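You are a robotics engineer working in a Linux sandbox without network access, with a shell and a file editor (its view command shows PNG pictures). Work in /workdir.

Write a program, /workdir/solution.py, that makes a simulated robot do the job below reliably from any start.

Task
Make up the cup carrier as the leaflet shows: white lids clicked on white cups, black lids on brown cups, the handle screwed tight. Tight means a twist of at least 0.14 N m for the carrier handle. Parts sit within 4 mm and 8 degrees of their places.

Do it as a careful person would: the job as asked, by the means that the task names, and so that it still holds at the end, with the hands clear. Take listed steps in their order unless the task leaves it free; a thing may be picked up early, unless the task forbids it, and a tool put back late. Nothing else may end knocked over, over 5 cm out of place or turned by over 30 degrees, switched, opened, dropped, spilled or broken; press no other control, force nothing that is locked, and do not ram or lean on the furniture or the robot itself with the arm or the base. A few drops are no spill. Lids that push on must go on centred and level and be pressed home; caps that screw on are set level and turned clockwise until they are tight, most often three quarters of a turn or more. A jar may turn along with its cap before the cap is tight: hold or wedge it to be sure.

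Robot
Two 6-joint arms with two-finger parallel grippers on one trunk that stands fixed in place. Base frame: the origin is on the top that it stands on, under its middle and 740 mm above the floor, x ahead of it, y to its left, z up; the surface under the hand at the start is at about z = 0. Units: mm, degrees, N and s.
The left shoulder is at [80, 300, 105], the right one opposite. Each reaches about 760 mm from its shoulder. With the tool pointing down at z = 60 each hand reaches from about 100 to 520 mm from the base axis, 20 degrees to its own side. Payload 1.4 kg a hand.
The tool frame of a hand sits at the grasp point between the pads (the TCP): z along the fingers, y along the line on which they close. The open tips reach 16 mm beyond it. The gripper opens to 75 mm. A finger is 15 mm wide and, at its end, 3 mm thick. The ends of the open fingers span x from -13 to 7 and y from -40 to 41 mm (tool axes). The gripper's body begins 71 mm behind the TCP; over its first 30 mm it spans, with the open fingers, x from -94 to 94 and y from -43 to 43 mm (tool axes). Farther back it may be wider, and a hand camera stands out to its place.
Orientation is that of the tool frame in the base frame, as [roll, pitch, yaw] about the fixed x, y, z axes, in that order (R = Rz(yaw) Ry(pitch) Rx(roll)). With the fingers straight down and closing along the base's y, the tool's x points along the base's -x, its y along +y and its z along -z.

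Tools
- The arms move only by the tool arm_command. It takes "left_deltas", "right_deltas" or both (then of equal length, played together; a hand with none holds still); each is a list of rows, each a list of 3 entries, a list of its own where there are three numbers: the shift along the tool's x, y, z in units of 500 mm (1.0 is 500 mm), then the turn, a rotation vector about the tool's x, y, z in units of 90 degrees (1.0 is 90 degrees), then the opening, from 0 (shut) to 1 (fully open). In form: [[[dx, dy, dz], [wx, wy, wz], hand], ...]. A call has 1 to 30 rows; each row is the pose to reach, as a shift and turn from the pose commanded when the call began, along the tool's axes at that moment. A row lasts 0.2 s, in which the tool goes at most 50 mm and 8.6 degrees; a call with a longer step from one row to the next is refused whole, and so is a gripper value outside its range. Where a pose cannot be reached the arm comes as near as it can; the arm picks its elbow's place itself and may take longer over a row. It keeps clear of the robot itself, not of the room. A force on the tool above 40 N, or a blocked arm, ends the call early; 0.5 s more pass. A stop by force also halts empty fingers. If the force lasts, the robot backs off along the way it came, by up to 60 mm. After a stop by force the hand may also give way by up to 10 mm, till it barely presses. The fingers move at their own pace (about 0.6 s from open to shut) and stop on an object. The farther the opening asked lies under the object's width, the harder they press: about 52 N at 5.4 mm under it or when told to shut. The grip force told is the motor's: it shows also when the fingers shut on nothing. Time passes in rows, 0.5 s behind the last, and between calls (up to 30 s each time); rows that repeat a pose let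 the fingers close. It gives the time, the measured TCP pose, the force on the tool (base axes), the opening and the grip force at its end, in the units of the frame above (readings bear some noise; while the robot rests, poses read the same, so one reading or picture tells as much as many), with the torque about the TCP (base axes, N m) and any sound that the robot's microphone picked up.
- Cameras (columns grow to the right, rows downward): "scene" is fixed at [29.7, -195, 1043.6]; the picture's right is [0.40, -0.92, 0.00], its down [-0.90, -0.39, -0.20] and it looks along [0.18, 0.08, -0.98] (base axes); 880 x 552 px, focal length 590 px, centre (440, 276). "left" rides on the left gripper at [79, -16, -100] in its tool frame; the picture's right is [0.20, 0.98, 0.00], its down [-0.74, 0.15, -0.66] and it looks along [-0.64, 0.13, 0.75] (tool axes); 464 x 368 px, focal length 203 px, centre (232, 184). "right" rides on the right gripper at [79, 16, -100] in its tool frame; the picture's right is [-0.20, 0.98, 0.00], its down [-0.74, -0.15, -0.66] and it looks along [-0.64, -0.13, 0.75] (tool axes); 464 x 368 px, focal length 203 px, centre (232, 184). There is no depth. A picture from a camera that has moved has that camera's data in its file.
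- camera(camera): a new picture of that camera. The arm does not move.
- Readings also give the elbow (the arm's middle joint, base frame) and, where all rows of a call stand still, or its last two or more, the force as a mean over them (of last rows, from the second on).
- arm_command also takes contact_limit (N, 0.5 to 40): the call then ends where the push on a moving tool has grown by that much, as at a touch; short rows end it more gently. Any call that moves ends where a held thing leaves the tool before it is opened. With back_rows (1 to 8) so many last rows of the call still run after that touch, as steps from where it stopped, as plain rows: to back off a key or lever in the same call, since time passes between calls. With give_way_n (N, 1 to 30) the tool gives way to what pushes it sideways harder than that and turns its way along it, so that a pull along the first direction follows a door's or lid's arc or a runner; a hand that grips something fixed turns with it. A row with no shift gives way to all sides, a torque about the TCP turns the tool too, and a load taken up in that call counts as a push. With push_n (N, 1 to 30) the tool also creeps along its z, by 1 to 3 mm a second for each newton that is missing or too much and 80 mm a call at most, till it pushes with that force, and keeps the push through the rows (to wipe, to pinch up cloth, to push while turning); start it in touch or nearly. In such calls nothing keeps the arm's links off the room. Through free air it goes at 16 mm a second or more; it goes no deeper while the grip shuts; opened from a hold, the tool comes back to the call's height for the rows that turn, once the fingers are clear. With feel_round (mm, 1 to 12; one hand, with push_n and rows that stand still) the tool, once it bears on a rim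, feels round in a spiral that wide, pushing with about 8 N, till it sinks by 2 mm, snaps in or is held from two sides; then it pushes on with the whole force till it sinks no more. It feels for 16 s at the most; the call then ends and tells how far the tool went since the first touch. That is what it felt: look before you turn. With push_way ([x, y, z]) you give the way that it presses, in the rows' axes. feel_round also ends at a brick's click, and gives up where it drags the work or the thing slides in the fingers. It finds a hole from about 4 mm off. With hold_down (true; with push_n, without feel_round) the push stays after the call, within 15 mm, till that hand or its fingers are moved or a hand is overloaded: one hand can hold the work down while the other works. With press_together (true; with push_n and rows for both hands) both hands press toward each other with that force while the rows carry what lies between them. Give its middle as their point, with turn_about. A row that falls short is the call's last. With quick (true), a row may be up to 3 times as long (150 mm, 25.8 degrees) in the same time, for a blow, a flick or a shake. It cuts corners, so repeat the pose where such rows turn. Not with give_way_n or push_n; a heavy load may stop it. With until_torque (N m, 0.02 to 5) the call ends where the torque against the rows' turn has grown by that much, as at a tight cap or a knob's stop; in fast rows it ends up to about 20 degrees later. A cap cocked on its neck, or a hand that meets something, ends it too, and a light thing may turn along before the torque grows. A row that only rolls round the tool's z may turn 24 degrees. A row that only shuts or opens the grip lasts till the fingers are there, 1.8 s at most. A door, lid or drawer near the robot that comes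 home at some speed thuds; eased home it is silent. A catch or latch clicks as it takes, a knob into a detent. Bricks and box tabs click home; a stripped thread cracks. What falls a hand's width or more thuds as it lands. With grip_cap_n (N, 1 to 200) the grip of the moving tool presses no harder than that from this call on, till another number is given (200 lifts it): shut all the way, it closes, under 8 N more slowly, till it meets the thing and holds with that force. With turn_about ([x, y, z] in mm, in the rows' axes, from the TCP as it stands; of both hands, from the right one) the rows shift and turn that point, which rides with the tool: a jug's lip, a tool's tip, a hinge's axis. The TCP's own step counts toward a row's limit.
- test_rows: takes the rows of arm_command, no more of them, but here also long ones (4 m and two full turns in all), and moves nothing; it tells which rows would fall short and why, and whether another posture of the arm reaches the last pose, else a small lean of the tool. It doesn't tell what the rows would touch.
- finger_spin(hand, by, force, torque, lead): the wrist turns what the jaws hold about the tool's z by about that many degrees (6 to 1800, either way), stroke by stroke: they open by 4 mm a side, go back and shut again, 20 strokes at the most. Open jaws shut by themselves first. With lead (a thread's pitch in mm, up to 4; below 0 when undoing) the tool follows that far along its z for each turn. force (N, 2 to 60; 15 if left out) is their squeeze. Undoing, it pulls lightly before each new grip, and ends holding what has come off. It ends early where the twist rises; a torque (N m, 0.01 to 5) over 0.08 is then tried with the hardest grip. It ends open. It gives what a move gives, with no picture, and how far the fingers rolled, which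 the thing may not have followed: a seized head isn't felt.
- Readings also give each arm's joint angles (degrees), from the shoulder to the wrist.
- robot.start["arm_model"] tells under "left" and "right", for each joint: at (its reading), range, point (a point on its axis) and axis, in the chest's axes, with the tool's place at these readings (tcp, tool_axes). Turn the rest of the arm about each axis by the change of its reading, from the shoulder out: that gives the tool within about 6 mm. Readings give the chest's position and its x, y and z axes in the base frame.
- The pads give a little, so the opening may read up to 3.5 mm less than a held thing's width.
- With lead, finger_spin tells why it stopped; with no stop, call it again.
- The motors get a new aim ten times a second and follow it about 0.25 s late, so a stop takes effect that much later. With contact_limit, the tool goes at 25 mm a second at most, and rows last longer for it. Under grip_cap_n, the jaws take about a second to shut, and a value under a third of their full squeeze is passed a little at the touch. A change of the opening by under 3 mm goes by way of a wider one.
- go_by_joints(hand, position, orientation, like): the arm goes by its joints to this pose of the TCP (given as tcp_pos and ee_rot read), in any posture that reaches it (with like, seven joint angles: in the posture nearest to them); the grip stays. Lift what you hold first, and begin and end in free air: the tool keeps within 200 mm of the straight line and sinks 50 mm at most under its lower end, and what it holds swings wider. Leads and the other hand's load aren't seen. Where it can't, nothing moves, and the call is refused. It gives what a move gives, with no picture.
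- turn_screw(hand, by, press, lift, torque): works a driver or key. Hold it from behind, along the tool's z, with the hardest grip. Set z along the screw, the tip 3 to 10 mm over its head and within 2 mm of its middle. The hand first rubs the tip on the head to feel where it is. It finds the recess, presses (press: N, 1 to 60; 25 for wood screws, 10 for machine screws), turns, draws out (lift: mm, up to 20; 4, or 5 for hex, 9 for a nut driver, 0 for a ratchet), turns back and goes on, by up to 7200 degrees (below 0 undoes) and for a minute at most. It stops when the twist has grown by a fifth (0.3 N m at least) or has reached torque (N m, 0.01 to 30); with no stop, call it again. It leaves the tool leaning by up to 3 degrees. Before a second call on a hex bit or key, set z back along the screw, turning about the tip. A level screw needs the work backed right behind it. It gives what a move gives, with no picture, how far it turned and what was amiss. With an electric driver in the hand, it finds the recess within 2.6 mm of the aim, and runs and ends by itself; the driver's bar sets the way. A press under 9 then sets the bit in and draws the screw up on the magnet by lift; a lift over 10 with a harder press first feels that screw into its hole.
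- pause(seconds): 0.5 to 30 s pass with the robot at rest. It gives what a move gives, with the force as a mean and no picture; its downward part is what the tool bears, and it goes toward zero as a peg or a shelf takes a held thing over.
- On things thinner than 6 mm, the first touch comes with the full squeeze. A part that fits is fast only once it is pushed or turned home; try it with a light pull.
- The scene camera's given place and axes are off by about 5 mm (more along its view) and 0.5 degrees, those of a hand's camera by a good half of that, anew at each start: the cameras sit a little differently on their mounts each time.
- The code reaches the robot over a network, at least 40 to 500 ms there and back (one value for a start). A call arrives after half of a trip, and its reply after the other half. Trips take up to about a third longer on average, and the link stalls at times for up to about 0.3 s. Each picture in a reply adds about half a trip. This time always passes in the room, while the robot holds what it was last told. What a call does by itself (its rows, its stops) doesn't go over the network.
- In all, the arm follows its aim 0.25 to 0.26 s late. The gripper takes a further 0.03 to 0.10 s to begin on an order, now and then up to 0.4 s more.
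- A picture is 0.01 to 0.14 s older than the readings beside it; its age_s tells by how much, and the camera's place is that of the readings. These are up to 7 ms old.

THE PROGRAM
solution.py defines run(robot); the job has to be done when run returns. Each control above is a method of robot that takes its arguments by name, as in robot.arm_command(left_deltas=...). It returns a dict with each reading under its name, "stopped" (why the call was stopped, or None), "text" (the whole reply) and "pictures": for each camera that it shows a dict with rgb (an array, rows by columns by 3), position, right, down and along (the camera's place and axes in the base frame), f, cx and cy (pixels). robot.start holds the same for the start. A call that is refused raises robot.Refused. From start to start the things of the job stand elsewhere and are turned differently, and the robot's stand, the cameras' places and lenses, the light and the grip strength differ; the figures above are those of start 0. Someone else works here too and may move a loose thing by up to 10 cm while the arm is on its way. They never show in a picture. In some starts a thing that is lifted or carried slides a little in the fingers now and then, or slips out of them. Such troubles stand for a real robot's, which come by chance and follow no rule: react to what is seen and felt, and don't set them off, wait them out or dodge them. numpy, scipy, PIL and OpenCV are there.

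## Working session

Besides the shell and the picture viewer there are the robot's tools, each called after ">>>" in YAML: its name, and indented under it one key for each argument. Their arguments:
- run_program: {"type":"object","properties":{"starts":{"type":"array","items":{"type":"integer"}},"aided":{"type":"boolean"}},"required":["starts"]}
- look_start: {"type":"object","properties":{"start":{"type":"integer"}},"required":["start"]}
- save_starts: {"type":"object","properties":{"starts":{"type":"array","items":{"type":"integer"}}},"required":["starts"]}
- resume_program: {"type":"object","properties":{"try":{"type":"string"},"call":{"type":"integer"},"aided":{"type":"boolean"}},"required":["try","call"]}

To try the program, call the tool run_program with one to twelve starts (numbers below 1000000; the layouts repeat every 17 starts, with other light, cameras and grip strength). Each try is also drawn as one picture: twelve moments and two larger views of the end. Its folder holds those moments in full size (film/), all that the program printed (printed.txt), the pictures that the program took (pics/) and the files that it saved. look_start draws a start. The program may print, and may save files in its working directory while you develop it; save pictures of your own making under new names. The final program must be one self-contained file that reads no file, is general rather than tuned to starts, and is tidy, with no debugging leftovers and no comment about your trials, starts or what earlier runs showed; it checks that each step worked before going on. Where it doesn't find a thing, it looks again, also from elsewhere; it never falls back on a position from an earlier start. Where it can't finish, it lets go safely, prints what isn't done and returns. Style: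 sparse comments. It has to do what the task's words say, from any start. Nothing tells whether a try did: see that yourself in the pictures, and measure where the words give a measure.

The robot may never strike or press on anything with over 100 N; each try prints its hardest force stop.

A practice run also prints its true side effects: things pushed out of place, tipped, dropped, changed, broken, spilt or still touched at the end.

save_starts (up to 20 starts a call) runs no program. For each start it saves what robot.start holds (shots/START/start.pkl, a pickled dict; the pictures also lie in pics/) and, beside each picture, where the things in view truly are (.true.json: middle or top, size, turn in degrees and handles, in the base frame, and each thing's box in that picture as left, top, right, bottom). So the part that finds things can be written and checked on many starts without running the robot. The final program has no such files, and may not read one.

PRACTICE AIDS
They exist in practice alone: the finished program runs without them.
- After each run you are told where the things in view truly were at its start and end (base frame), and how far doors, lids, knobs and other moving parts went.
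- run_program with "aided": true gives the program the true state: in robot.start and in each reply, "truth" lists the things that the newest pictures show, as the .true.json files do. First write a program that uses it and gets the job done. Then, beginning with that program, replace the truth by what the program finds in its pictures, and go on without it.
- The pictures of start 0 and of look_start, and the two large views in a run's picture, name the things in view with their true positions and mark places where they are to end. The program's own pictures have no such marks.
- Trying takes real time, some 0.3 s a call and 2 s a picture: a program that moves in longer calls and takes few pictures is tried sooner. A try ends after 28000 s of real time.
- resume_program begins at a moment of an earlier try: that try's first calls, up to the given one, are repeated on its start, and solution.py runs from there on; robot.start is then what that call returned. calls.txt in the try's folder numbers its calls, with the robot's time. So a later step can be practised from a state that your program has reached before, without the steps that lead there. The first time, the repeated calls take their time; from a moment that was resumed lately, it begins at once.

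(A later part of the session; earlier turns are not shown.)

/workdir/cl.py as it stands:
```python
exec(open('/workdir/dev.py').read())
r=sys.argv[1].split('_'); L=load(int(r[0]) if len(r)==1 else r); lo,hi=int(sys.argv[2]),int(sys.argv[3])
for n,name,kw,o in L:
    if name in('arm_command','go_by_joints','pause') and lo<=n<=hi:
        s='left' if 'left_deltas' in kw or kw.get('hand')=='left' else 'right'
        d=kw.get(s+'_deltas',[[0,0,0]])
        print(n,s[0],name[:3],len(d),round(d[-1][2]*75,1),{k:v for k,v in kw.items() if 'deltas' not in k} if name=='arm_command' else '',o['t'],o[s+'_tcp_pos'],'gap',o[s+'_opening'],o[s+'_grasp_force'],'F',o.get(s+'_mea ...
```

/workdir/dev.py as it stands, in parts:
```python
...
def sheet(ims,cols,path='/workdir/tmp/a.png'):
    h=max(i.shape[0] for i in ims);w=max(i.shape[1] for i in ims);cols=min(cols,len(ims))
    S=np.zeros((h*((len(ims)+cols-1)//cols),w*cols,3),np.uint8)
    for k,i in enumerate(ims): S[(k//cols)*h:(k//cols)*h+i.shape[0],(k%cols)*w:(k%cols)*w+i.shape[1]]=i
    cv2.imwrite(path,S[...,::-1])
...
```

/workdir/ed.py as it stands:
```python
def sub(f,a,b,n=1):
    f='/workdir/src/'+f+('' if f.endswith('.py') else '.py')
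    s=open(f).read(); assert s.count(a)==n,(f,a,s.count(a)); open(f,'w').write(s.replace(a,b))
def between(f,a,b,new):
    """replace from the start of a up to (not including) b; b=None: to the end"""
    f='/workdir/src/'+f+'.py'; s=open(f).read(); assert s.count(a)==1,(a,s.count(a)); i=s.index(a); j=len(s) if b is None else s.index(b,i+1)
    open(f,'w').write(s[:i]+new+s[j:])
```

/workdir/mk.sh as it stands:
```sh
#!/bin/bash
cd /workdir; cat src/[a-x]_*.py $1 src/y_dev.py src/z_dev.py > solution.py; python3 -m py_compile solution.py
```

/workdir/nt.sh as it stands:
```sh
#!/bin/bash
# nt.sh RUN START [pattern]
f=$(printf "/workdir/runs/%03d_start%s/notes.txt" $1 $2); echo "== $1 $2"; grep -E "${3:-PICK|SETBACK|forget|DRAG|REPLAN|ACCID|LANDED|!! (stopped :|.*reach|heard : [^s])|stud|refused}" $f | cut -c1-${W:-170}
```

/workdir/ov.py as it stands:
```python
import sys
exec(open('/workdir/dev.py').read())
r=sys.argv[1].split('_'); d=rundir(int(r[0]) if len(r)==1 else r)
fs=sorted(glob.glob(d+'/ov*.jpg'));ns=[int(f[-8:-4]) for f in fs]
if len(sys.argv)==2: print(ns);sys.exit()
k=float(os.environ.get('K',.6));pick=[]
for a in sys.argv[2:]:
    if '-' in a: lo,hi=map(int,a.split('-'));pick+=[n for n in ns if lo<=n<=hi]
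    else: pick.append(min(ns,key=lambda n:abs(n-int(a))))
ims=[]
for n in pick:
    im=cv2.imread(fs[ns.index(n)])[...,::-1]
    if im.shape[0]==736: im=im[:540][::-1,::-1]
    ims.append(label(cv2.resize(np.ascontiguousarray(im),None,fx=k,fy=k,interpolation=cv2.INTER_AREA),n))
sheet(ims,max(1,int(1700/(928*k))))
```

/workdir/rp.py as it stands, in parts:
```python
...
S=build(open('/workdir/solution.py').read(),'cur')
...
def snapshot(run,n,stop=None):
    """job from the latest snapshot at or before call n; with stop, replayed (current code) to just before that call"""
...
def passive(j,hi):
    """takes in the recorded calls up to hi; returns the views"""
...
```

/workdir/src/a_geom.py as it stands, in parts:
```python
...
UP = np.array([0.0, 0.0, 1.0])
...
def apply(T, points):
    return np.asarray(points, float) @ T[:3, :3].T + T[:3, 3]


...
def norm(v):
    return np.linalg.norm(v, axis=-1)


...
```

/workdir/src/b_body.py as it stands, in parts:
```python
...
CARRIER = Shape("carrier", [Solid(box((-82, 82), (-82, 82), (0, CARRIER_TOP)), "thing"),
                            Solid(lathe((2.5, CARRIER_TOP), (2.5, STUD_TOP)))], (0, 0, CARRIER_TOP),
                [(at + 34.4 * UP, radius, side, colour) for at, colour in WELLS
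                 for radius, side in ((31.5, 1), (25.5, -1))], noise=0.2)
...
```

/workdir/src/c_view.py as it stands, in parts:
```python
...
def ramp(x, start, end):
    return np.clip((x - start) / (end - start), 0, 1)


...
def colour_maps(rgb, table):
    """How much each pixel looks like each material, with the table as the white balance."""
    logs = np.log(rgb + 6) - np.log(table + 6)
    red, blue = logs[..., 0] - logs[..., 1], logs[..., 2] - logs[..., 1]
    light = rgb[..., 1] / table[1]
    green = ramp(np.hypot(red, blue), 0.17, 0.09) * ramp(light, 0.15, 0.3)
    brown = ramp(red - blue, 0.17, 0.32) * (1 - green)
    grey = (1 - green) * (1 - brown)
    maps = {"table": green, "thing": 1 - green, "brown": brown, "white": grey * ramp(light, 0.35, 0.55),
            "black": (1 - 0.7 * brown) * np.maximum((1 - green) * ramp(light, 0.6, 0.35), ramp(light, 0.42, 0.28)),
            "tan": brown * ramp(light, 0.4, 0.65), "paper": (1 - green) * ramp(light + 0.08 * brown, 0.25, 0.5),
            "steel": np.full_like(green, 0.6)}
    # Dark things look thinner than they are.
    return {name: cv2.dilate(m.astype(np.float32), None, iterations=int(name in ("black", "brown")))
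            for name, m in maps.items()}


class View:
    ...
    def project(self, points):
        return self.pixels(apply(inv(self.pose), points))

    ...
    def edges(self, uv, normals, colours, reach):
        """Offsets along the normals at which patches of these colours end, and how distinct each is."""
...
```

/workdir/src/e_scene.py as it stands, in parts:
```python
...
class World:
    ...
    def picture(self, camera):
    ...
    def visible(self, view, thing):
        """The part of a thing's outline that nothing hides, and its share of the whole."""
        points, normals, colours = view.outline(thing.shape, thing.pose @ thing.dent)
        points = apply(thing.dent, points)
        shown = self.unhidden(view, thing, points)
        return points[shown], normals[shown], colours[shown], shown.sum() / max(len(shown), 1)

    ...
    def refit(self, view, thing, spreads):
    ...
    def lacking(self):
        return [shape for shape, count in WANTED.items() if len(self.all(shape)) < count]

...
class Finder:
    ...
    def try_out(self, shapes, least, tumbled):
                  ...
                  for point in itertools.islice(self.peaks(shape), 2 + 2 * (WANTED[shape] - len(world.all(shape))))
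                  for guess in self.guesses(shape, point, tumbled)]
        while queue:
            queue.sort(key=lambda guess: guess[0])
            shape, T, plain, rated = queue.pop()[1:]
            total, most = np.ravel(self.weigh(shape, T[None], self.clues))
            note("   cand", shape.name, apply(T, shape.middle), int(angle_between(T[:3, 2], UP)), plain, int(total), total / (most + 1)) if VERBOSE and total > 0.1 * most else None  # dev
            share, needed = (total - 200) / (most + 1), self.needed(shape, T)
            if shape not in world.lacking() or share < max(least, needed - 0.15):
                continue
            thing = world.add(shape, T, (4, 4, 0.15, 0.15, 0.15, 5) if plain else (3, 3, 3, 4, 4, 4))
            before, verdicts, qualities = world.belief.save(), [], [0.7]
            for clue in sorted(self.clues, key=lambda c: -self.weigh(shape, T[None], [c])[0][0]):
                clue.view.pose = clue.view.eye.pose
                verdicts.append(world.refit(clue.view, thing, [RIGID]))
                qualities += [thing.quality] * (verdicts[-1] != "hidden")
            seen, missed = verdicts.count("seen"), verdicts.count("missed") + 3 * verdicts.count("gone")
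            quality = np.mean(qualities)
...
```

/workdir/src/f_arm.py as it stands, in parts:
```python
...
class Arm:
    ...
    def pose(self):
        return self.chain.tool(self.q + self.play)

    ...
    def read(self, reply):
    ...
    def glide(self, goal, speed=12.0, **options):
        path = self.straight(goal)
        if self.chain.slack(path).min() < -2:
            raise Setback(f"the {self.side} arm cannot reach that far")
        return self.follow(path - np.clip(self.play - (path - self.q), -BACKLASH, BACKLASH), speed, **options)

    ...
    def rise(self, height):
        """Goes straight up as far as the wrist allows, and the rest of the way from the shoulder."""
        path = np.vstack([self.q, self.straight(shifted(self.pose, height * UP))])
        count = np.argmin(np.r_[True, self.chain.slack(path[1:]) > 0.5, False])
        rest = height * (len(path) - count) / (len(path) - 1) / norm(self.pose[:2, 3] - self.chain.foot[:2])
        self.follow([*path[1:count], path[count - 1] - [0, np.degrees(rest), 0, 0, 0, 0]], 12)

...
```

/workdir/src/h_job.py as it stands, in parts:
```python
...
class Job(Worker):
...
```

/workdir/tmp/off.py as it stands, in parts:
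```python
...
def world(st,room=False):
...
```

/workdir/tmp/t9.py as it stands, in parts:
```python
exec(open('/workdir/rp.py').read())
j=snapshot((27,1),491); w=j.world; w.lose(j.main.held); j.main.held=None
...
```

>>> run_program:
  starts: [12,2,1,8]
  aided: true

```text
start 12: the program ran to its end; ended at 2457 s after 1071 calls; force stops 0; side effects: none; picture: runs/028_start12/film.png
truly, at the start (base frame, mm): cup carrier middle [376.0, -158.0, 24.0], turned -145.0 degrees; tasting cup middle [142.0, -171.0, 29.0], turned -42.0 degrees; tasting cup middle [202.0, -65.0, 29.0], turned -137.0 degrees; tasting cup middle [160.0, 25.0, 29.0], turned -111.0 degrees; tasting cup middle [87.0, -92.0, 29.0], turned -6.0 degrees; sip lid middle [490.0, -299.0, 9.0], turned 129.0 degrees; sip lid middle [203.0, -399.0, 9.0], turned -130.0 degrees; sip lid middle [220.0, -264.0, 9.0], turned -25.0 degrees; sip lid middle [612.0, -186.0, 9.0], turned -141.0 degrees; carrier handle middle [386.0, -335.0, 55.0], turned -143.0 degrees; peg block middle [548.0, -428.0, 13.0], turned -45.0 degrees; leaflet middle [458.0, 94.0, 133.0], turned -44.0 degrees
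truly, at the end (base frame, mm): cup carrier middle [493.0, -354.0, 33.0], turned -175.0 degrees; tasting cup middle [286.0, -513.0, 25.0], turned -134.0 degrees; tasting cup middle [535.0, -391.0, 48.0], turned 139.0 degrees; tasting cup middle [528.0, -309.0, 43.0], turned 160.0 degrees; tasting cup middle [447.0, -316.0, 39.0], turned -97.0 degrees; sip lid middle [526.0, -307.0, 75.0], turned -105.0 degrees; sip lid middle [533.0, -389.0, 80.0], turned -108.0 degrees; sip lid middle [308.0, -536.0, 31.0], turned -129.0 degrees; sip lid middle [445.0, -315.0, 71.0], turned 121.0 degrees; carrier handle middle [488.0, -351.0, 106.0], turned -30.0 degrees; leaflet middle [458.0, 94.0, 133.0], turned -44.0 degrees; peg block middle [592.0, -419.0, 13.0], turned -42.0 degrees
Looking again: a lid is not where it was
Looking again: test drop
Looking again: test drop
Looking again: a lid is not where it was
Looking again: a lid is not where it was
Looking again: test drop
Looking again: a lid is not where it was
Looking again: test drop
Looking again: test drop
Looking again: test drop
Looking again: test drop
Looking again: test drop
Looking again: a handle is not where it was
Looking again: test drop
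Looking again: something is in the right hand's way
Looking again: something is in the right hand's way
Looking again: something is in the right hand's way
Looking again: something is in the right hand's way
Looking again: something is in the right hand's way
Not done: white lid, brown handle
cpu 301

start 2: the program ran to its end; ended at 1500 s after 773 calls; force stops 0; side effects: none; picture: runs/028_start2/film.png
truly, at the start (base frame, mm): cup carrier middle [251.0, -155.0, 24.0], turned -116.0 degrees; tasting cup middle [81.0, -80.0, 29.0], turned -150.0 degrees; tasting cup middle [353.0, 46.0, 29.0], turned 31.0 degrees; tasting cup middle [50.0, 104.0, 29.0], turned 134.0 degrees; tasting cup middle [144.0, -23.0, 29.0], turned -28.0 degrees; sip lid middle [519.0, -158.0, 9.0], turned 4.0 degrees; sip lid middle [287.0, -347.0, 9.0], turned -49.0 degrees; sip lid middle [450.0, -444.0, 9.0], turned -123.0 degrees; sip lid middle [669.0, -137.0, 9.0], turned 114.0 degrees; carrier handle middle [477.0, -205.0, 55.0], turned -116.0 degrees; peg block middle [583.0, -392.0, 13.0], turned -45.0 degrees; leaflet middle [513.0, 111.0, 133.0], turned -42.0 degrees
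truly, at the end (base frame, mm): cup carrier middle [252.0, -155.0, 24.0], turned -116.0 degrees; tasting cup middle [271.0, -209.0, 35.0], turned 96.0 degrees; tasting cup middle [308.0, -136.0, 35.0], turned -23.0 degrees; tasting cup middle [233.0, -99.0, 35.0], turned 172.0 degrees; sip lid middle [271.0, -209.0, 67.0], turned -31.0 degrees; sip lid middle [308.0, -136.0, 67.0], turned -38.0 degrees; sip lid middle [233.0, -99.0, 67.0], turned 113.0 degrees; sip lid middle [198.0, -175.0, 67.0], turned 53.0 degrees; carrier handle middle [252.0, -155.0, 97.0], turned -120.0 degrees; leaflet middle [513.0, 111.0, 133.0], turned -42.0 degrees; peg block middle [583.0, -392.0, 13.0], turned -45.0 degrees
Looking again: test drop
Looking again: test drop
Looking again: test drop
Looking again: test drop
Looking again: test drop
Looking again: test drop
Looking again: test drop
Looking again: test drop
The carrier is made up.
cpu 203

start 1: the program ran to its end; ended at 1751 s after 791 calls; force stops 0; side effects: sample lid on the floor; picture: runs/028_start1/film.png
truly, at the start (base frame, mm): cup carrier middle [320.0, -214.0, 24.0], turned -44.0 degrees; tasting cup middle [208.0, -118.0, 29.0], turned 101.0 degrees; tasting cup middle [132.0, 70.0, 29.0], turned -86.0 degrees; tasting cup middle [292.0, -34.0, 29.0], turned -131.0 degrees; tasting cup middle [206.0, 16.0, 29.0], turned 20.0 degrees; sip lid middle [491.0, -235.0, 9.0], turned 138.0 degrees; sip lid middle [260.0, -377.0, 9.0], turned -177.0 degrees; sip lid middle [477.0, -427.0, 9.0], turned 94.0 degrees; sip lid middle [643.0, -290.0, 9.0], turned -108.0 degrees; carrier handle middle [579.0, -452.0, 55.0], turned 54.0 degrees; peg block middle [556.0, -504.0, 13.0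], turned -66.0 degrees; leaflet middle [464.0, 41.0, 133.0], turned -45.0 degrees
truly, at the end (base frame, mm): cup carrier middle [320.0, -214.0, 24.0], turned -44.0 degrees; tasting cup middle [261.0, -215.0, 35.0], turned 20.0 degrees; tasting cup middle [314.0, -177.0, 58.0], turned -176.0 degrees; tasting cup middle [379.0, -212.0, 35.0], turned -157.0 degrees; tasting cup middle [323.0, -272.0, 35.0], turned -38.0 degrees; sip lid middle [379.0, -212.0, 67.0], turned -180.0 degrees; sip lid middle [261.0, -215.0, 67.0], turned 160.0 degrees; sip lid middle [321.0, -147.0, 50.0], turned 158.0 degrees; carrier handle middle [579.0, -452.0, 55.0], turned 54.0 degrees; leaflet middle [464.0, 41.0, 133.0], turned -45.0 degrees; peg block middle [556.0, -504.0, 13.0], turned -66.0 degrees
Looking again: test drop
Looking again: test drop
Looking again: test drop
Looking again: test drop
Looking again: test drop
Looking again: test drop
Looking again: test drop
Looking again: test drop
Looking again: a lid is missing
Looking again: a lid is missing
Looking again: a lid is missing
Not done: black lid, brown handle
cpu 301

start 8: the program ran to its end; ended at 1697 s after 896 calls; force stops 0; side effects: none; picture: runs/028_start8/film.png
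truly, at the start (base frame, mm): cup carrier middle [369.0, -173.0, 24.0], turned 166.0 degrees; tasting cup middle [225.0, -347.0, 29.0], turned 160.0 degrees; tasting cup middle [141.0, -200.0, 29.0], turned -63.0 degrees; tasting cup middle [220.0, 16.0, 29.0], turned -176.0 degrees; tasting cup middle [133.0, -54.0, 29.0], turned 47.0 degrees; sip lid middle [527.0, -252.0, 9.0], turned -30.0 degrees; sip lid middle [344.0, -480.0, 9.0], turned 89.0 degrees; sip lid middle [453.0, -601.0, 9.0], turned -43.0 degrees; sip lid middle [503.0, -368.0, 9.0], turned -70.0 degrees; carrier handle middle [437.0, -488.0, 55.0], turned 50.0 degrees; leaflet middle [545.0, 8.0, 133.0], turned -38.0 degrees; peg block middle [583.0, -463.0, 13.0], turned -45.0 degrees
truly, at the end (base frame, mm): cup carrier middle [369.0, -173.0, 24.0], turned 166.0 degrees; tasting cup middle [419.0, -142.0, 35.0], turned -106.0 degrees; tasting cup middle [399.0, -223.0, 35.0], turned -19.0 degrees; tasting cup middle [319.0, -202.0, 35.0], turned 120.0 degrees; tasting cup middle [339.0, -124.0, 35.0], turned 25.0 degrees; sip lid middle [319.0, -202.0, 67.0], turned -77.0 degrees; sip lid middle [399.0, -223.0, 67.0], turned 82.0 degrees; sip lid middle [419.0, -142.0, 67.0], turned -141.0 degrees; sip lid middle [339.0, -124.0, 67.0], turned -52.0 degrees; carrier handle middle [369.0, -173.0, 97.0], turned -46.0 degrees; peg block middle [583.0, -463.0, 13.0], turned -45.0 degrees; leaflet middle [545.0, 8.0, 133.0], turned -38.0 degrees
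Looking again: test drop
Looking again: test drop
Looking again: the right arm stopped: stopped in row 5 (right hand): the held thing left the tool; the commanded pose is now the measured one
Looking again: the right arm stopped: stopped in row 5 (right hand): the held thing left the tool; the commanded pose is now the measured one
Looking again: test drop
Looking again: test drop
Looking again: the right arm stopped: stopped in row 10 (right hand): the held thing left the tool; the commanded pose is now the measured one
Looking again: test drop
Looking again: test drop
Looking again: test drop
The carrier is made up.
cpu 223
```

```bash
cd /workdir; for s in 12 2 1 8; do W=110 ./nt.sh 28 $s "PICK.*handle|SETBACK [^t]|SETBACK the |ACCID|LANDED|DRAG|REPLAN|clicked F" | uniq | head -48; done
```

```text
== 28 12
[175] SETBACK a lid is not where it was []
[197] LANDED lid [-204.5   68.1    8.4] 0 mine [-3.5 -0.1 -0.5] 0
[213] ACCIDENT lid [ 35.6 -44.9 117.1] 2.78
[241] LANDED lid [ 34.8 -52.4  68.6] 10 mine [-3.9  1.4 -0.8] 10
[258] ACCIDENT lid [40.1 40.3 90.6] 0.13
[287] LANDED lid [42.8 38.8 67.6] 0 mine [-4.5  1.2 -0.9] 0
[323] SETBACK a lid is not where it was []
[345] LANDED lid [-204.7   68.3    8.5] 0 mine [-3.  -0.5 -0.5] 0
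[349] SETBACK a lid is not where it was []
[371] LANDED lid [-204.7   68.3    8.5] 0 mine [-2.9 -0.6 -0.5] 0
[388] ACCIDENT lid [-56.9 -19.4 100.7] 0.84
[418] LANDED lid [-94.2  63.5  24.5] 120 mine [-5.  -0.2  0.8] 119
[462] SETBACK a lid is not where it was []
[482] LANDED lid [-64.1 176.9   8.6] 0 mine [-3.5  1.1 -0.5] 0
[496] ACCIDENT lid [-42.  -41.3  87.3] 0.23
[526] LANDED lid [-39.3 -44.1  67.5] 0 mine [-3.5  1.1 -0.1] 0
[571] ACCIDENT lid [ 38.3 -39.5  81.2] 0.06
[599] LANDED lid [ 41.7 -43.8  67.5] 0 mine [-3.1  2.1 -1.9] 1
[644] ACCIDENT lid [-43.5  40.8  85. ] 0.15
[674] LANDED lid [-39.1  37.8  67.5] 0 mine [-3.9  0.4  0.1] 2
[706] PICK right handle brown [ 382.4 -334.4    0.1] 0.06 w 20 lean 24.97 -7.71
[722] ACCIDENT handle [-55.3 -71.  128.1] 7.24
[752] LANDED handle [-144.6  -12.4    8.5] 88 mine [-6.3 -0.5 -0.9] 86
[756] PICK right handle brown [ 229.1 -203.     5.2] 86.95 w 56 lean 27.14 -14.45
[772] ACCIDENT handle [-73.7  14.3 121.7] 12.14
[792] LANDED handle [  14.6 -275.7    8.4] 88 mine [-3.9  1.6 -0.2] 88
[793] PICK right handle brown [ 589.3 -394.7    6.9] 88.01 w 20 lean 25.0 -27.09
[835] SETBACK a handle is not where it was [('lid', 'missed', 1), ('lid', 'missed', 1), ('lid', 'missed', 1), 
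[860] LANDED lid [-44.8 -39.6  74.5] 5 mine [-2.6 -0.6 -0.4] 4
[880] ACCIDENT lid [-41.1 -42.4 110.2] 3.12
[912] LANDED lid [-45.  -39.4  73.9] 5 mine [-2.6 -0.5 -2.2] 4
[935] SETBACK something is in the right hand's way [('lid', 'missed', 1)]
[965] SETBACK something is in the right hand's way []
[995] SETBACK something is in the right hand's way []
[1025] SETBACK something is in the right hand's way []
[1055] SETBACK something is in the right hand's way []
== 28 2
[209] ACCIDENT lid [ 29.9 -26.4 155.7] 9.02
[239] LANDED lid [ 34.1 -18.6  59.5] 38 mine [-11.8   1.5   0.5] 39
[263] ACCIDENT lid [43.  41.7 91.4] 0.1
[295] LANDED lid [45.1 30.  67.6] 0 mine [-11.9   1.8  -0.2] 0
[351] ACCIDENT lid [ 71.6 -49.4 157.9] 45.84
[373] LANDED lid [203.1 -59.7   8.7] 180 mine [-11.5   2.2  -0.7] 179
[438] ACCIDENT lid [-37.9 -34.7 125.5] 4.65
[469] LANDED lid [-33.1 -38.9  68.4] 11 mine [-10.6   1.5   0.4] 10
[518] ACCIDENT lid [ 39.9 -41.5  93.8] 0.21
[547] LANDED lid [ 44.1 -51.8  67.5] 0 mine [-10.9   1.6  -0.2] 0
[595] ACCIDENT lid [-40.7  39.9  85.1] 0.46
[627] LANDED lid [-38.1  29.7  67.5] 0 mine [-11.    1.5   0.7] 0
[662] PICK right handle brown [ 466.1 -202.5   -0. ] 0.04 w 20 lean 25.0 -8.4
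[679] ACCIDENT handle [ 33.6 -93.  116.4] 3.65
[699] LANDED handle [  36.4 -103.1   54.4] 0 mine [-10.7   1.9  -0.1] 0
[702] PICK right handle brown [ 338.4 -163.2   -0.1] 0.06 w 20 lean 19.97 -10.96
[717] ACCIDENT handle [-1.   0.5 66.9] 0.17
[747] LANDED handle [  3.1 -10.5  96.5] 0 mine [-11.    1.3   0.3] 0
== 28 1
[194] ACCIDENT lid [ 29.9  34.5 100.9] 0.26
[224] LANDED lid [ 0.3 33.3 60.5] 38 mine [-2.9  6.5 -0. ] 38
[242] ACCIDENT lid [ 14.5  31.4 101.2] 35.0
[272] LANDED lid [ 1.1 32.7 59.5] 38 mine [-2.1  6.1  0.3] 37
[320] ACCIDENT lid [-78.3 -66.3 124.2] 4.34
[340] LANDED lid [-183.7  -59.9    8.4] 180 mine [-0.7  8.3 -0.7] 179
[385] ACCIDENT lid [-41.3 -41.2  94.2] 0.09
[413] LANDED lid [-48.1 -37.   67.5] 0 mine [-2.3  8.  -0.4] 0
[452] ACCIDENT lid [-44.6  76.8 126.9] 9.48
[524] ACCIDENT lid [ 40.9 -42.4  81.1] 0.17
[554] LANDED lid [ 34.1 -37.8  67.5] 0 mine [-2.2  7.  -0.5] 0
[554] LANDED lid [ 34.1 -37.8  67.5] 0 mine [-2.7  6.4  0.5] 0
[601] ACCIDENT lid [ 37.6 -27.  137.2] 4.45
[628] LANDED lid [ 28.6 -69.2  71.5] 49 mine [-2.6  7.3 -1.2] 49
[643] ACCIDENT lid [-24.1  24.9 137.5] 6.86
[693] SETBACK a lid is missing []
[740] SETBACK a lid is missing []
[787] SETBACK a lid is missing []
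== 28 8
[181] ACCIDENT lid [40.4 41.1 92. ] 0.1
[213] LANDED lid [28.6 40.2 67.8] 0 mine [-12.    2.2  -0.1] 0
[261] ACCIDENT lid [-24.6 -29.  168.2] 8.33
[288] LANDED lid [-9.3 -5.1 57.7] 167 mine [-11.    1.8  -0.9] 166
[366] SETBACK the right arm stopped: stopped in row 5 (right hand): the held thing left the tool; the commande
[390] LANDED lid [ 181.5 -161.2    9. ] 180 mine [-12.5   2.2  -0.7] 179
[433] SETBACK the right arm stopped: stopped in row 5 (right hand): the held thing left the tool; the commande
[457] LANDED lid [ 183.2 -155.6    9. ] 180 mine [-11.5   2.8  -0.7] 179
[522] ACCIDENT lid [-42.  -41.5  81.4] 0.33
[551] LANDED lid [-54.  -41.5  67.6] 0 mine [-11.9   3.1  -0.5] 0
[594] ACCIDENT lid [ 40.4 -40.3  84.9] 0.19
[623] LANDED lid [ 29.2 -40.7  67.8] 0 mine [-11.7   3.   -1. ] 0
[662] SETBACK the right arm stopped: stopped in row 10 (right hand): the held thing left the tool; the command
[684] LANDED lid [-72.7 295.7   8.5] 0 mine [-10.3   2.2  -0.6] 0
[700] ACCIDENT lid [-40.2  43.8 128.5] 4.31
[728] LANDED lid [-53.8  46.5  68.6] 7 mine [-11.    3.1  -0.5] 6
[758] PICK right handle brown [ 427.2 -485.    -0. ] 0.03 w 56 lean 25.01 -8.54
[777] ACCIDENT handle [-44.4  60.7 106.3] 3.38
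[797] LANDED handle [ 42.3 129.7   8.7] 88 mine [-11.4   2.1  -0.2] 87
[799] PICK right handle brown [ 318.4 -250.6    6.8] 87.99 w 56 lean 32.99 -21.35
[819] ACCIDENT handle [-42.1  42.  226.3] 23.56
[849] LANDED handle [ 23.1 153.8   8.7] 88 mine [-10.1   2.4  -2. ] 86
[855] PICK right handle brown [ 296.  -257.1    3.8] 86.69 w 56 lean 26.7 -14.21
```

View /workdir/runs/028_start12/film.png

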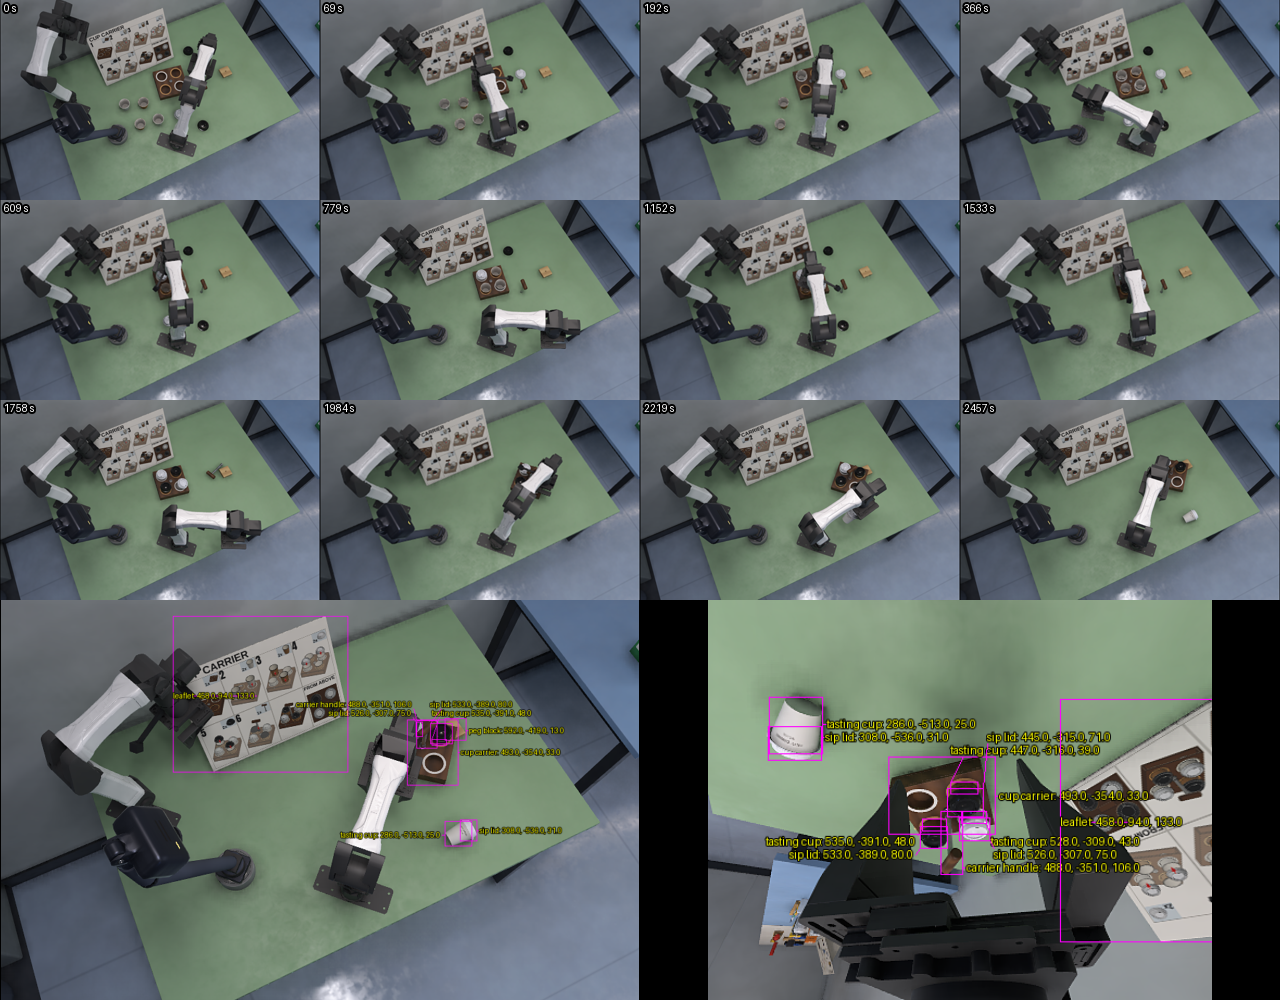

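```bash
cd /workdir; grep -E '^\[(79[3-9]|8[0-3][0-9])\]' runs/028_start12/notes.txt | cut -c1-180; python3 cl.py 28_12 812 836 | cut -c1-120; K=.45 python3 ov.py 28_12 175 323 349 816-835
```

```text
[793] PICK right handle brown [ 589.3 -394.7    6.9] 88.01 w 20 lean 25.0 -27.09
[803]    settle 2 [ 1.8 -0.2  1.3]
[804]    settle 3 [ 3.8 -0.5  2. ]
[807]   closed 18.4 53.2
[809]   in hand [-0.  -0.  -0.4] [ 0.2 -0.1  0.2] 18.4
[821]    settle 3 [ 1.  -0.3  1.5]
[826]    settle 4 [-1.2  0.3 -1.9]
[830]   on stud [ 0.4  0.3 -0.6] 0.09 [0.3 0.  1.4]
[835] SETBACK a handle is not where it was [('lid', 'missed', 1), ('lid', 'missed', 1), ('lid', 'missed', 1), ('handle', 'missed', 1)]
[839] carrier [ 467.  -356.5    0. ] -0.25 0.82
812 r arm 10 0.0 {} 1838.8 [370.6, -166.1, 246.3] gap 18.4 53.9 F [1.07, -0.67, -0.67] 0.03  
813 r arm 7 0.0 {} 1841.0 [389.2, -169.0, 183.0] gap 18.4 54.4 F [0.32, -0.03, 0.5] 0.03  
815 r arm 5 0.0 {} 1843.4 [389.0, -166.4, 171.5] gap 18.4 54.5 F [-0.02, -0.35, 0.38] 0.01  
817 r arm 5 0.0 {} 1845.8 [392.1, -168.7, 157.4] gap 18.4 54.2 F [0.3, 0.04, 0.5] 0.01  
819 r arm 4 0.0 {} 1848.0 [390.3, -169.1, 152.6] gap 18.4 53.7 F [-0.06, 0.28, 0.78] 0.0  
820 r arm 4 0.0 {} 1849.5 [390.5, -167.6, 153.2] gap 18.4 53.6 F [-0.61, -0.13, -0.32] 0.0  
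821 r arm 4 0.0 {} 1851.1 [391.4, -169.1, 151.5] gap 18.4 53.7 F [-0.61, 0.36, 0.12] 0.0  
822 r arm 4 0.0 {} 1852.7 [390.9, -167.7, 153.8] gap 18.4 53.5 F [-0.23, 0.1, -1.08] -0.05  
823 r arm 4 0.0 {} 1854.2 [392.0, -169.0, 153.8] gap 18.4 53.8 F [0.3, 0.09, 0.08] 0.02  
824 r arm 4 0.0 {} 1855.8 [390.8, -168.5, 152.8] gap 18.4 54.4 F [1.04, -0.03, -0.83] -0.03  
825 r arm 4 0.0 {} 1857.3 [390.4, -168.8, 153.1] gap 18.4 54.0 F [-0.19, 0.09, -1.29] -0.01  
826 r arm 4 0.0 {} 1858.9 [391.2, -168.5, 155.3] gap 18.4 54.2 F [-1.15, -0.11, -0.23] -0.02  
827 r arm 4 0.0 {} 1860.5 [392.1, -168.9, 153.7] gap 18.4 53.8 F [-0.16, -0.55, 0.89] 0.0  
828 r arm 4 0.0 {} 1862.0 [390.8, -167.7, 153.3] gap 18.4 54.0 F [0.0, 0.01, -0.48] 0.0  
829 r arm 7 0.0 {} 1864.2 [391.4, -168.7, 144.3] gap 18.4 53.9 F [0.28, 0.04, 1.35] 0.01  
831 r arm 4 0.0 {} 1866.5 [391.6, -169.1, 144.5] gap 18.4 54.3 F [-0.51, 0.34, -0.44] 0.02  
832 r arm 2 24.4 {'grip_cap_n': 5} 1867.8 [391.6, -169.1, 144.5] gap 24.5 0.1 F [-0.41, 0.17, -0.17] -0.02  
833 r arm 2 34.0 {'grip_cap_n': 200} 1869.2 [391.7, -169.0, 144.6] gap 33.5 0.1 F [-0.3, 0.0, -0.05] 0.03  
834 r arm 7 34.0 {} 1871.4 [391.8, -168.7, 172.6] gap 34.0 0.6 F [-0.07, -0.36, -3.58] 0.02  
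836 r arm 8 34.0 {} 1874.5 [390.9, -168.6, 208.9] gap 34.0 1.6 F [0.36, -0.09, -3.41] -0.02  
```

View /workdir/tmp/a.png

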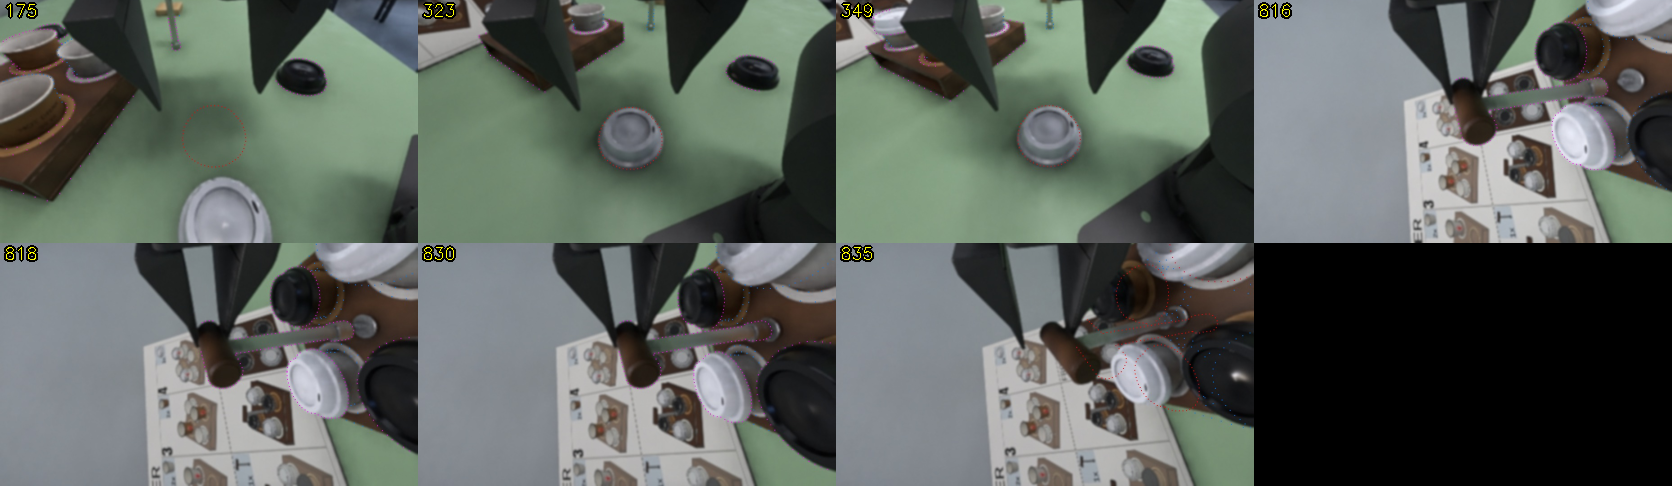

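```bash
cd /workdir; cat > tmp/t10.py <<'EOF'
exec(open('/workdir/rp.py').read())
ims=[]
for a in sys.argv[1:]:
    r,s,n=map(int,a.split('_')); j=snapshot((r,s),n-1); w=j.world; passive(j,n-1); a=j.main
    v=w.picture(a.side); th=min((t for t in w.things if t.parent is None and t.shape is not CARRIER),key=lambda t:norm(t.middle-a.pose[:3,3]))
    S.VERBOSE=True; th.verdict=w.refit(v,th,th.freedom); S.VERBOSE=False; print(th.verdict,v.table)
    u=v.project(th.middle).astype(int); R=45; c=lambda m:cv2.resize(np.ascontiguousarray(m[u[1]-R:u[1]+R,u[0]-R:u[0]+R]),None,fx=4,fy=4,interpolation=cv2.INTER_CUBIC)
    pts,nr,col,_=w.visible(v,th); uv=v.project(apply(th.pose,pts)); off,st=v.edges(uv,nr,col,2); im=c(v.rgb); ims.append(im.copy())
    for p,o,t in zip(uv,off,st):
        x,y=((p-u+R+.5)*4).astype(int); im[y-1:y+1,x-1:x+1]=(255,0,0) if t<.16 else (255,255,0) if abs(o)>1 else (0,0,255)
    ims+=[im,c((np.dstack([v.maps['white'],v.maps['table'],v.maps['black']])*255).astype(np.uint8))]
sheet(ims,3)
EOF
./nt.sh 25 15 SETBACK; python3 tmp/t10.py 28_12_323 $(./nt.sh 25 15 "SETBACK a lid" | sed -n '2s/\[\([0-9]*\)\].*/25_15_\1/p')
```

```text
== 25 15
[144] SETBACK test drop []
[167] SETBACK a cup is not where it was []
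[234] SETBACK test drop []
[319] SETBACK a lid is not where it was [('lid', 'missed', 1)]
[339] SETBACK a lid is not where it was [('lid', 'missed', 1)]
[361] SETBACK a lid is not where it was [('lid', 'missed', 1)]
[0]     fit lid 110 0.49 0.51 0.58
[0]     fit lid 110 0.55 0.57 0.3
[0]     fit lid 109 0.56 0.58 0.38
missed [111.06 133.92 109.81]
hidden [136.19 163.17 137.06]Traceback (most recent call last):
  File "/workdir/tmp/t10.py", line 8, in <module>
    pts,nr,col,_=w.visible(v,th); uv=v.project(apply(th.pose,pts)); off,st=v.edges(uv,nr,col,2); im=c(v.rgb); ims.append(im.copy())
                                                                                                    ~^^^^^^^
  File "/workdir/tmp/t10.py", line 7, in <lambda>
    u=v.project(th.middle).astype(int); R=45; c=lambda m:cv2.resize(np.ascontiguousarray(m[u[1]-R:u[1]+R,u[0]-R:u[0]+R]),None,fx=4,fy=4,interpolation=cv2.INTER_CUBIC)
                                                         ~~~~~~~~~~^^^^^^^^^^^^^^^^^^^^^^^^^^^^^^^^^^^^^^^^^^^^^^^^^^^^^^^^^^^^^^^^^^^^^^^^^^^^^^^^^^^^^^^^^^^^^^^^^^^
cv2.error: OpenCV(4.12.0) /io/opencv/modules/imgproc/src/resize.cpp:4208: error: (-215:Assertion failed) !ssize.empty() in function 'resize'
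```

View /workdir/tmp/a.png

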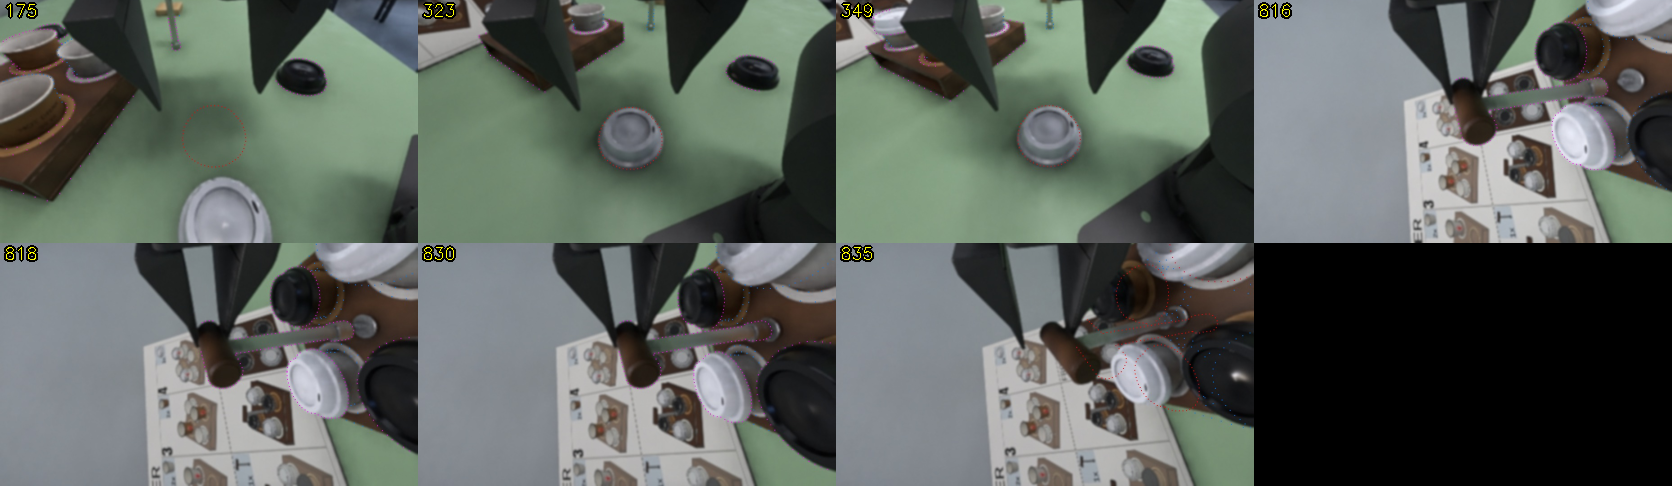

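```bash
cd /workdir; K=.39 python3 ov.py 25_15 317 319 339; cp tmp/a.png tmp/a1.png; python3 tmp/t10.py 28_12_323; python3 -c "
import cv2,numpy as np
a,b=cv2.imread('tmp/a.png'),cv2.imread('tmp/a1.png'); cv2.imwrite('tmp/a.png',np.vstack([a[:,:1080],b[:,:1080]]))"
```

```text
[0]     fit lid 110 0.49 0.51 0.58
[0]     fit lid 110 0.55 0.57 0.3
[0]     fit lid 109 0.56 0.58 0.38
missed [111.06 133.92 109.81]
```

View /workdir/tmp/a.png

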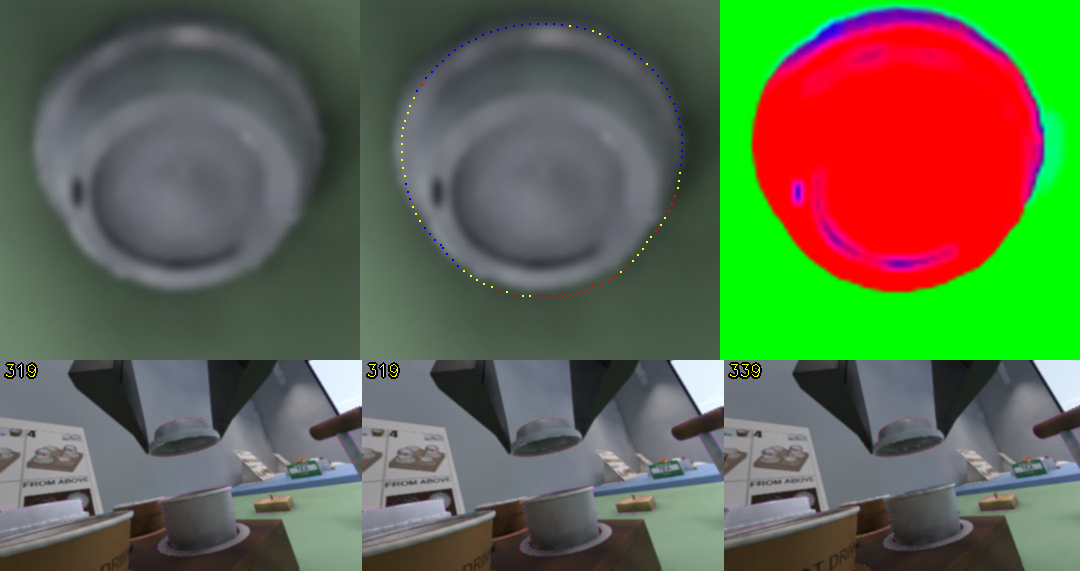

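```bash
cd /workdir; python3 - <<'EOF'
from ed import *
sub('c_view', 'grey * ramp(light, 0.35, 0.55)', 'grey * ramp(light, 0.28, 0.48)')
sub('e_scene', '''            if shape not in world.lacking() or share < max(least, needed - 0.15):
''', '''            twin = any(t.shape.name == shape.name and norm(t.middle - apply(T, shape.middle)) < 9 for t in world.things)
            if shape not in world.lacking() or share < max(least, needed - 0.15) or twin:
''')
sub('f_arm', '''        """Goes straight up as far as the wrist allows, and the rest of the way from the shoulder."""
''', '''        """Goes straight up as far as the wrist allows, and the rest of the way from the shoulder."""
        if not self.held and abs(self.pose[2, 1]) > 0.4:
            # The lower finger would hook what lies between the two.
            self.glide(self.pose @ pose(p=-32 * UP))
''')
EOF
./mk.sh; python3 tmp/t10.py 28_12_323; grep -E '^\[(29[0-9]|3[0-9][0-9]|4[0-9][0-9])\].*(PICK|closed|in hand|SETB)' runs/028_start8/notes.txt | cut -c1-130; grep -E '^\[(33[0-9]|34[0-9]|35[0-9])\].*(PICK|closed|in hand|SETB)' runs/026_start21/notes.txt | cut -c1-130;  K=.45 python3 ov.py 28_1 637 641 650 658-662
```

```text
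[0]     fit lid 110 0.68 0.74 8.37
[0]     fit lid 111 0.75 0.8 1.58
seen [111.06 133.92 109.81]
[304]   closed 60.0 17.5
[306]   in hand [-1.9  0.  -1.3] [-0.1 -0.2  0. ] 60.0
[353] PICK right lid white [199.6  21.4  16.8] 179.99 w 60 lean 45.0 -47.01
[363]   closed 59.9 17.1
[365]   in hand [-0.2  0.1  0.2] [-0.3  1.3  0.5] 59.9
[366] SETBACK the right arm stopped: stopped in row 5 (right hand): the held thing left the tool; the commanded pose is now the me
[418] PICK right lid white [207.4  31.2  16.8] 179.98 w 60 lean 45.0 -46.89
[430]   closed 59.4 16.2
[432]   in hand [-1.2  0.1  0.5] [0.2 0.4 0.7] 59.4
[433] SETBACK the right arm stopped: stopped in row 5 (right hand): the held thing left the tool; the commanded pose is now the me
[475] PICK right lid white [205.5  26.8  16.8] 179.99 w 60 lean 45.0 -47.29
[486]   closed 59.6 15.9
[488]   in hand [-0.1  0.   1.1] [-0.1  1.1  0.3] 59.6
[346] PICK right handle brown [ 693.9 -299.8    0. ] 0.04 w 56 lean 65.03 -13.9
[358]   closed 55.1 54.8
[359] SETBACK the right arm stopped: stopped in row 9 (right hand): the held thing left the tool; the commanded pose is now the me
```

View /workdir/tmp/a.png

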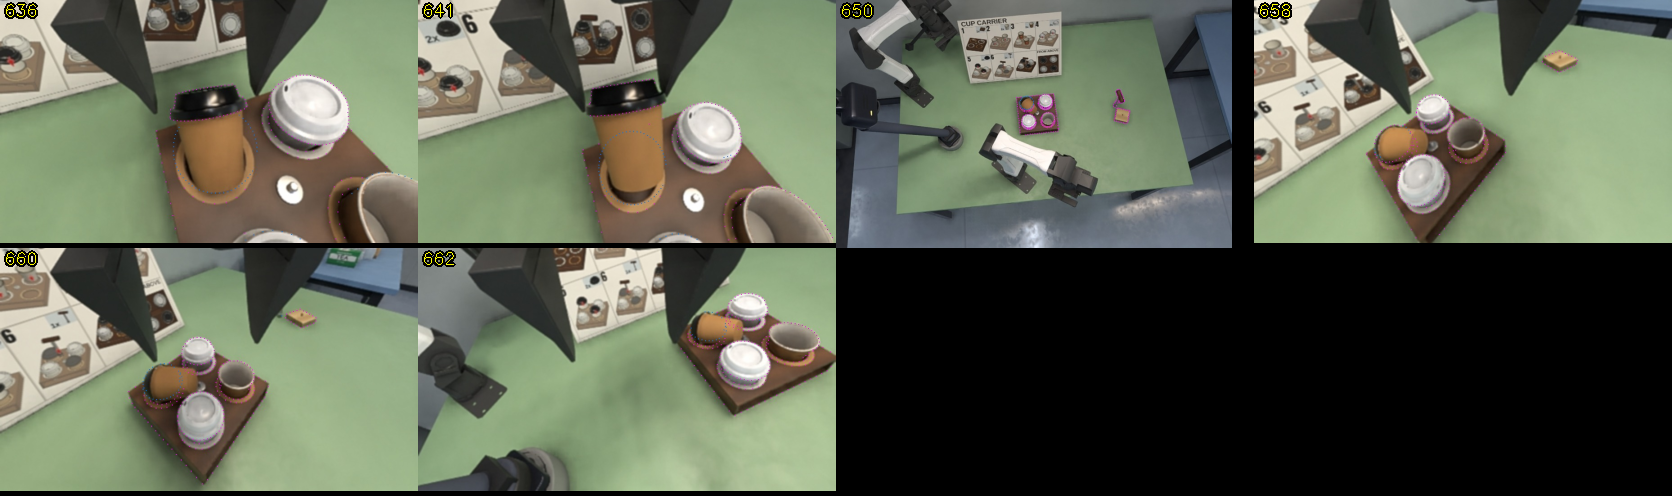

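```bash
cd /workdir; sed "s/QUOTA = .*/QUOTA = {'cup': 2, 'lid': 0, 'handle': 0}/" tmp/acc2.py > tmp/acc3.py; cat >> tmp/acc3.py <<'EOF'
_places = Job.places
Job.places = lambda self: _places(self)[:4]
EOF
./mk.sh tmp/acc3.py; cp -r src old/src_029
```

```text
(no output)
```

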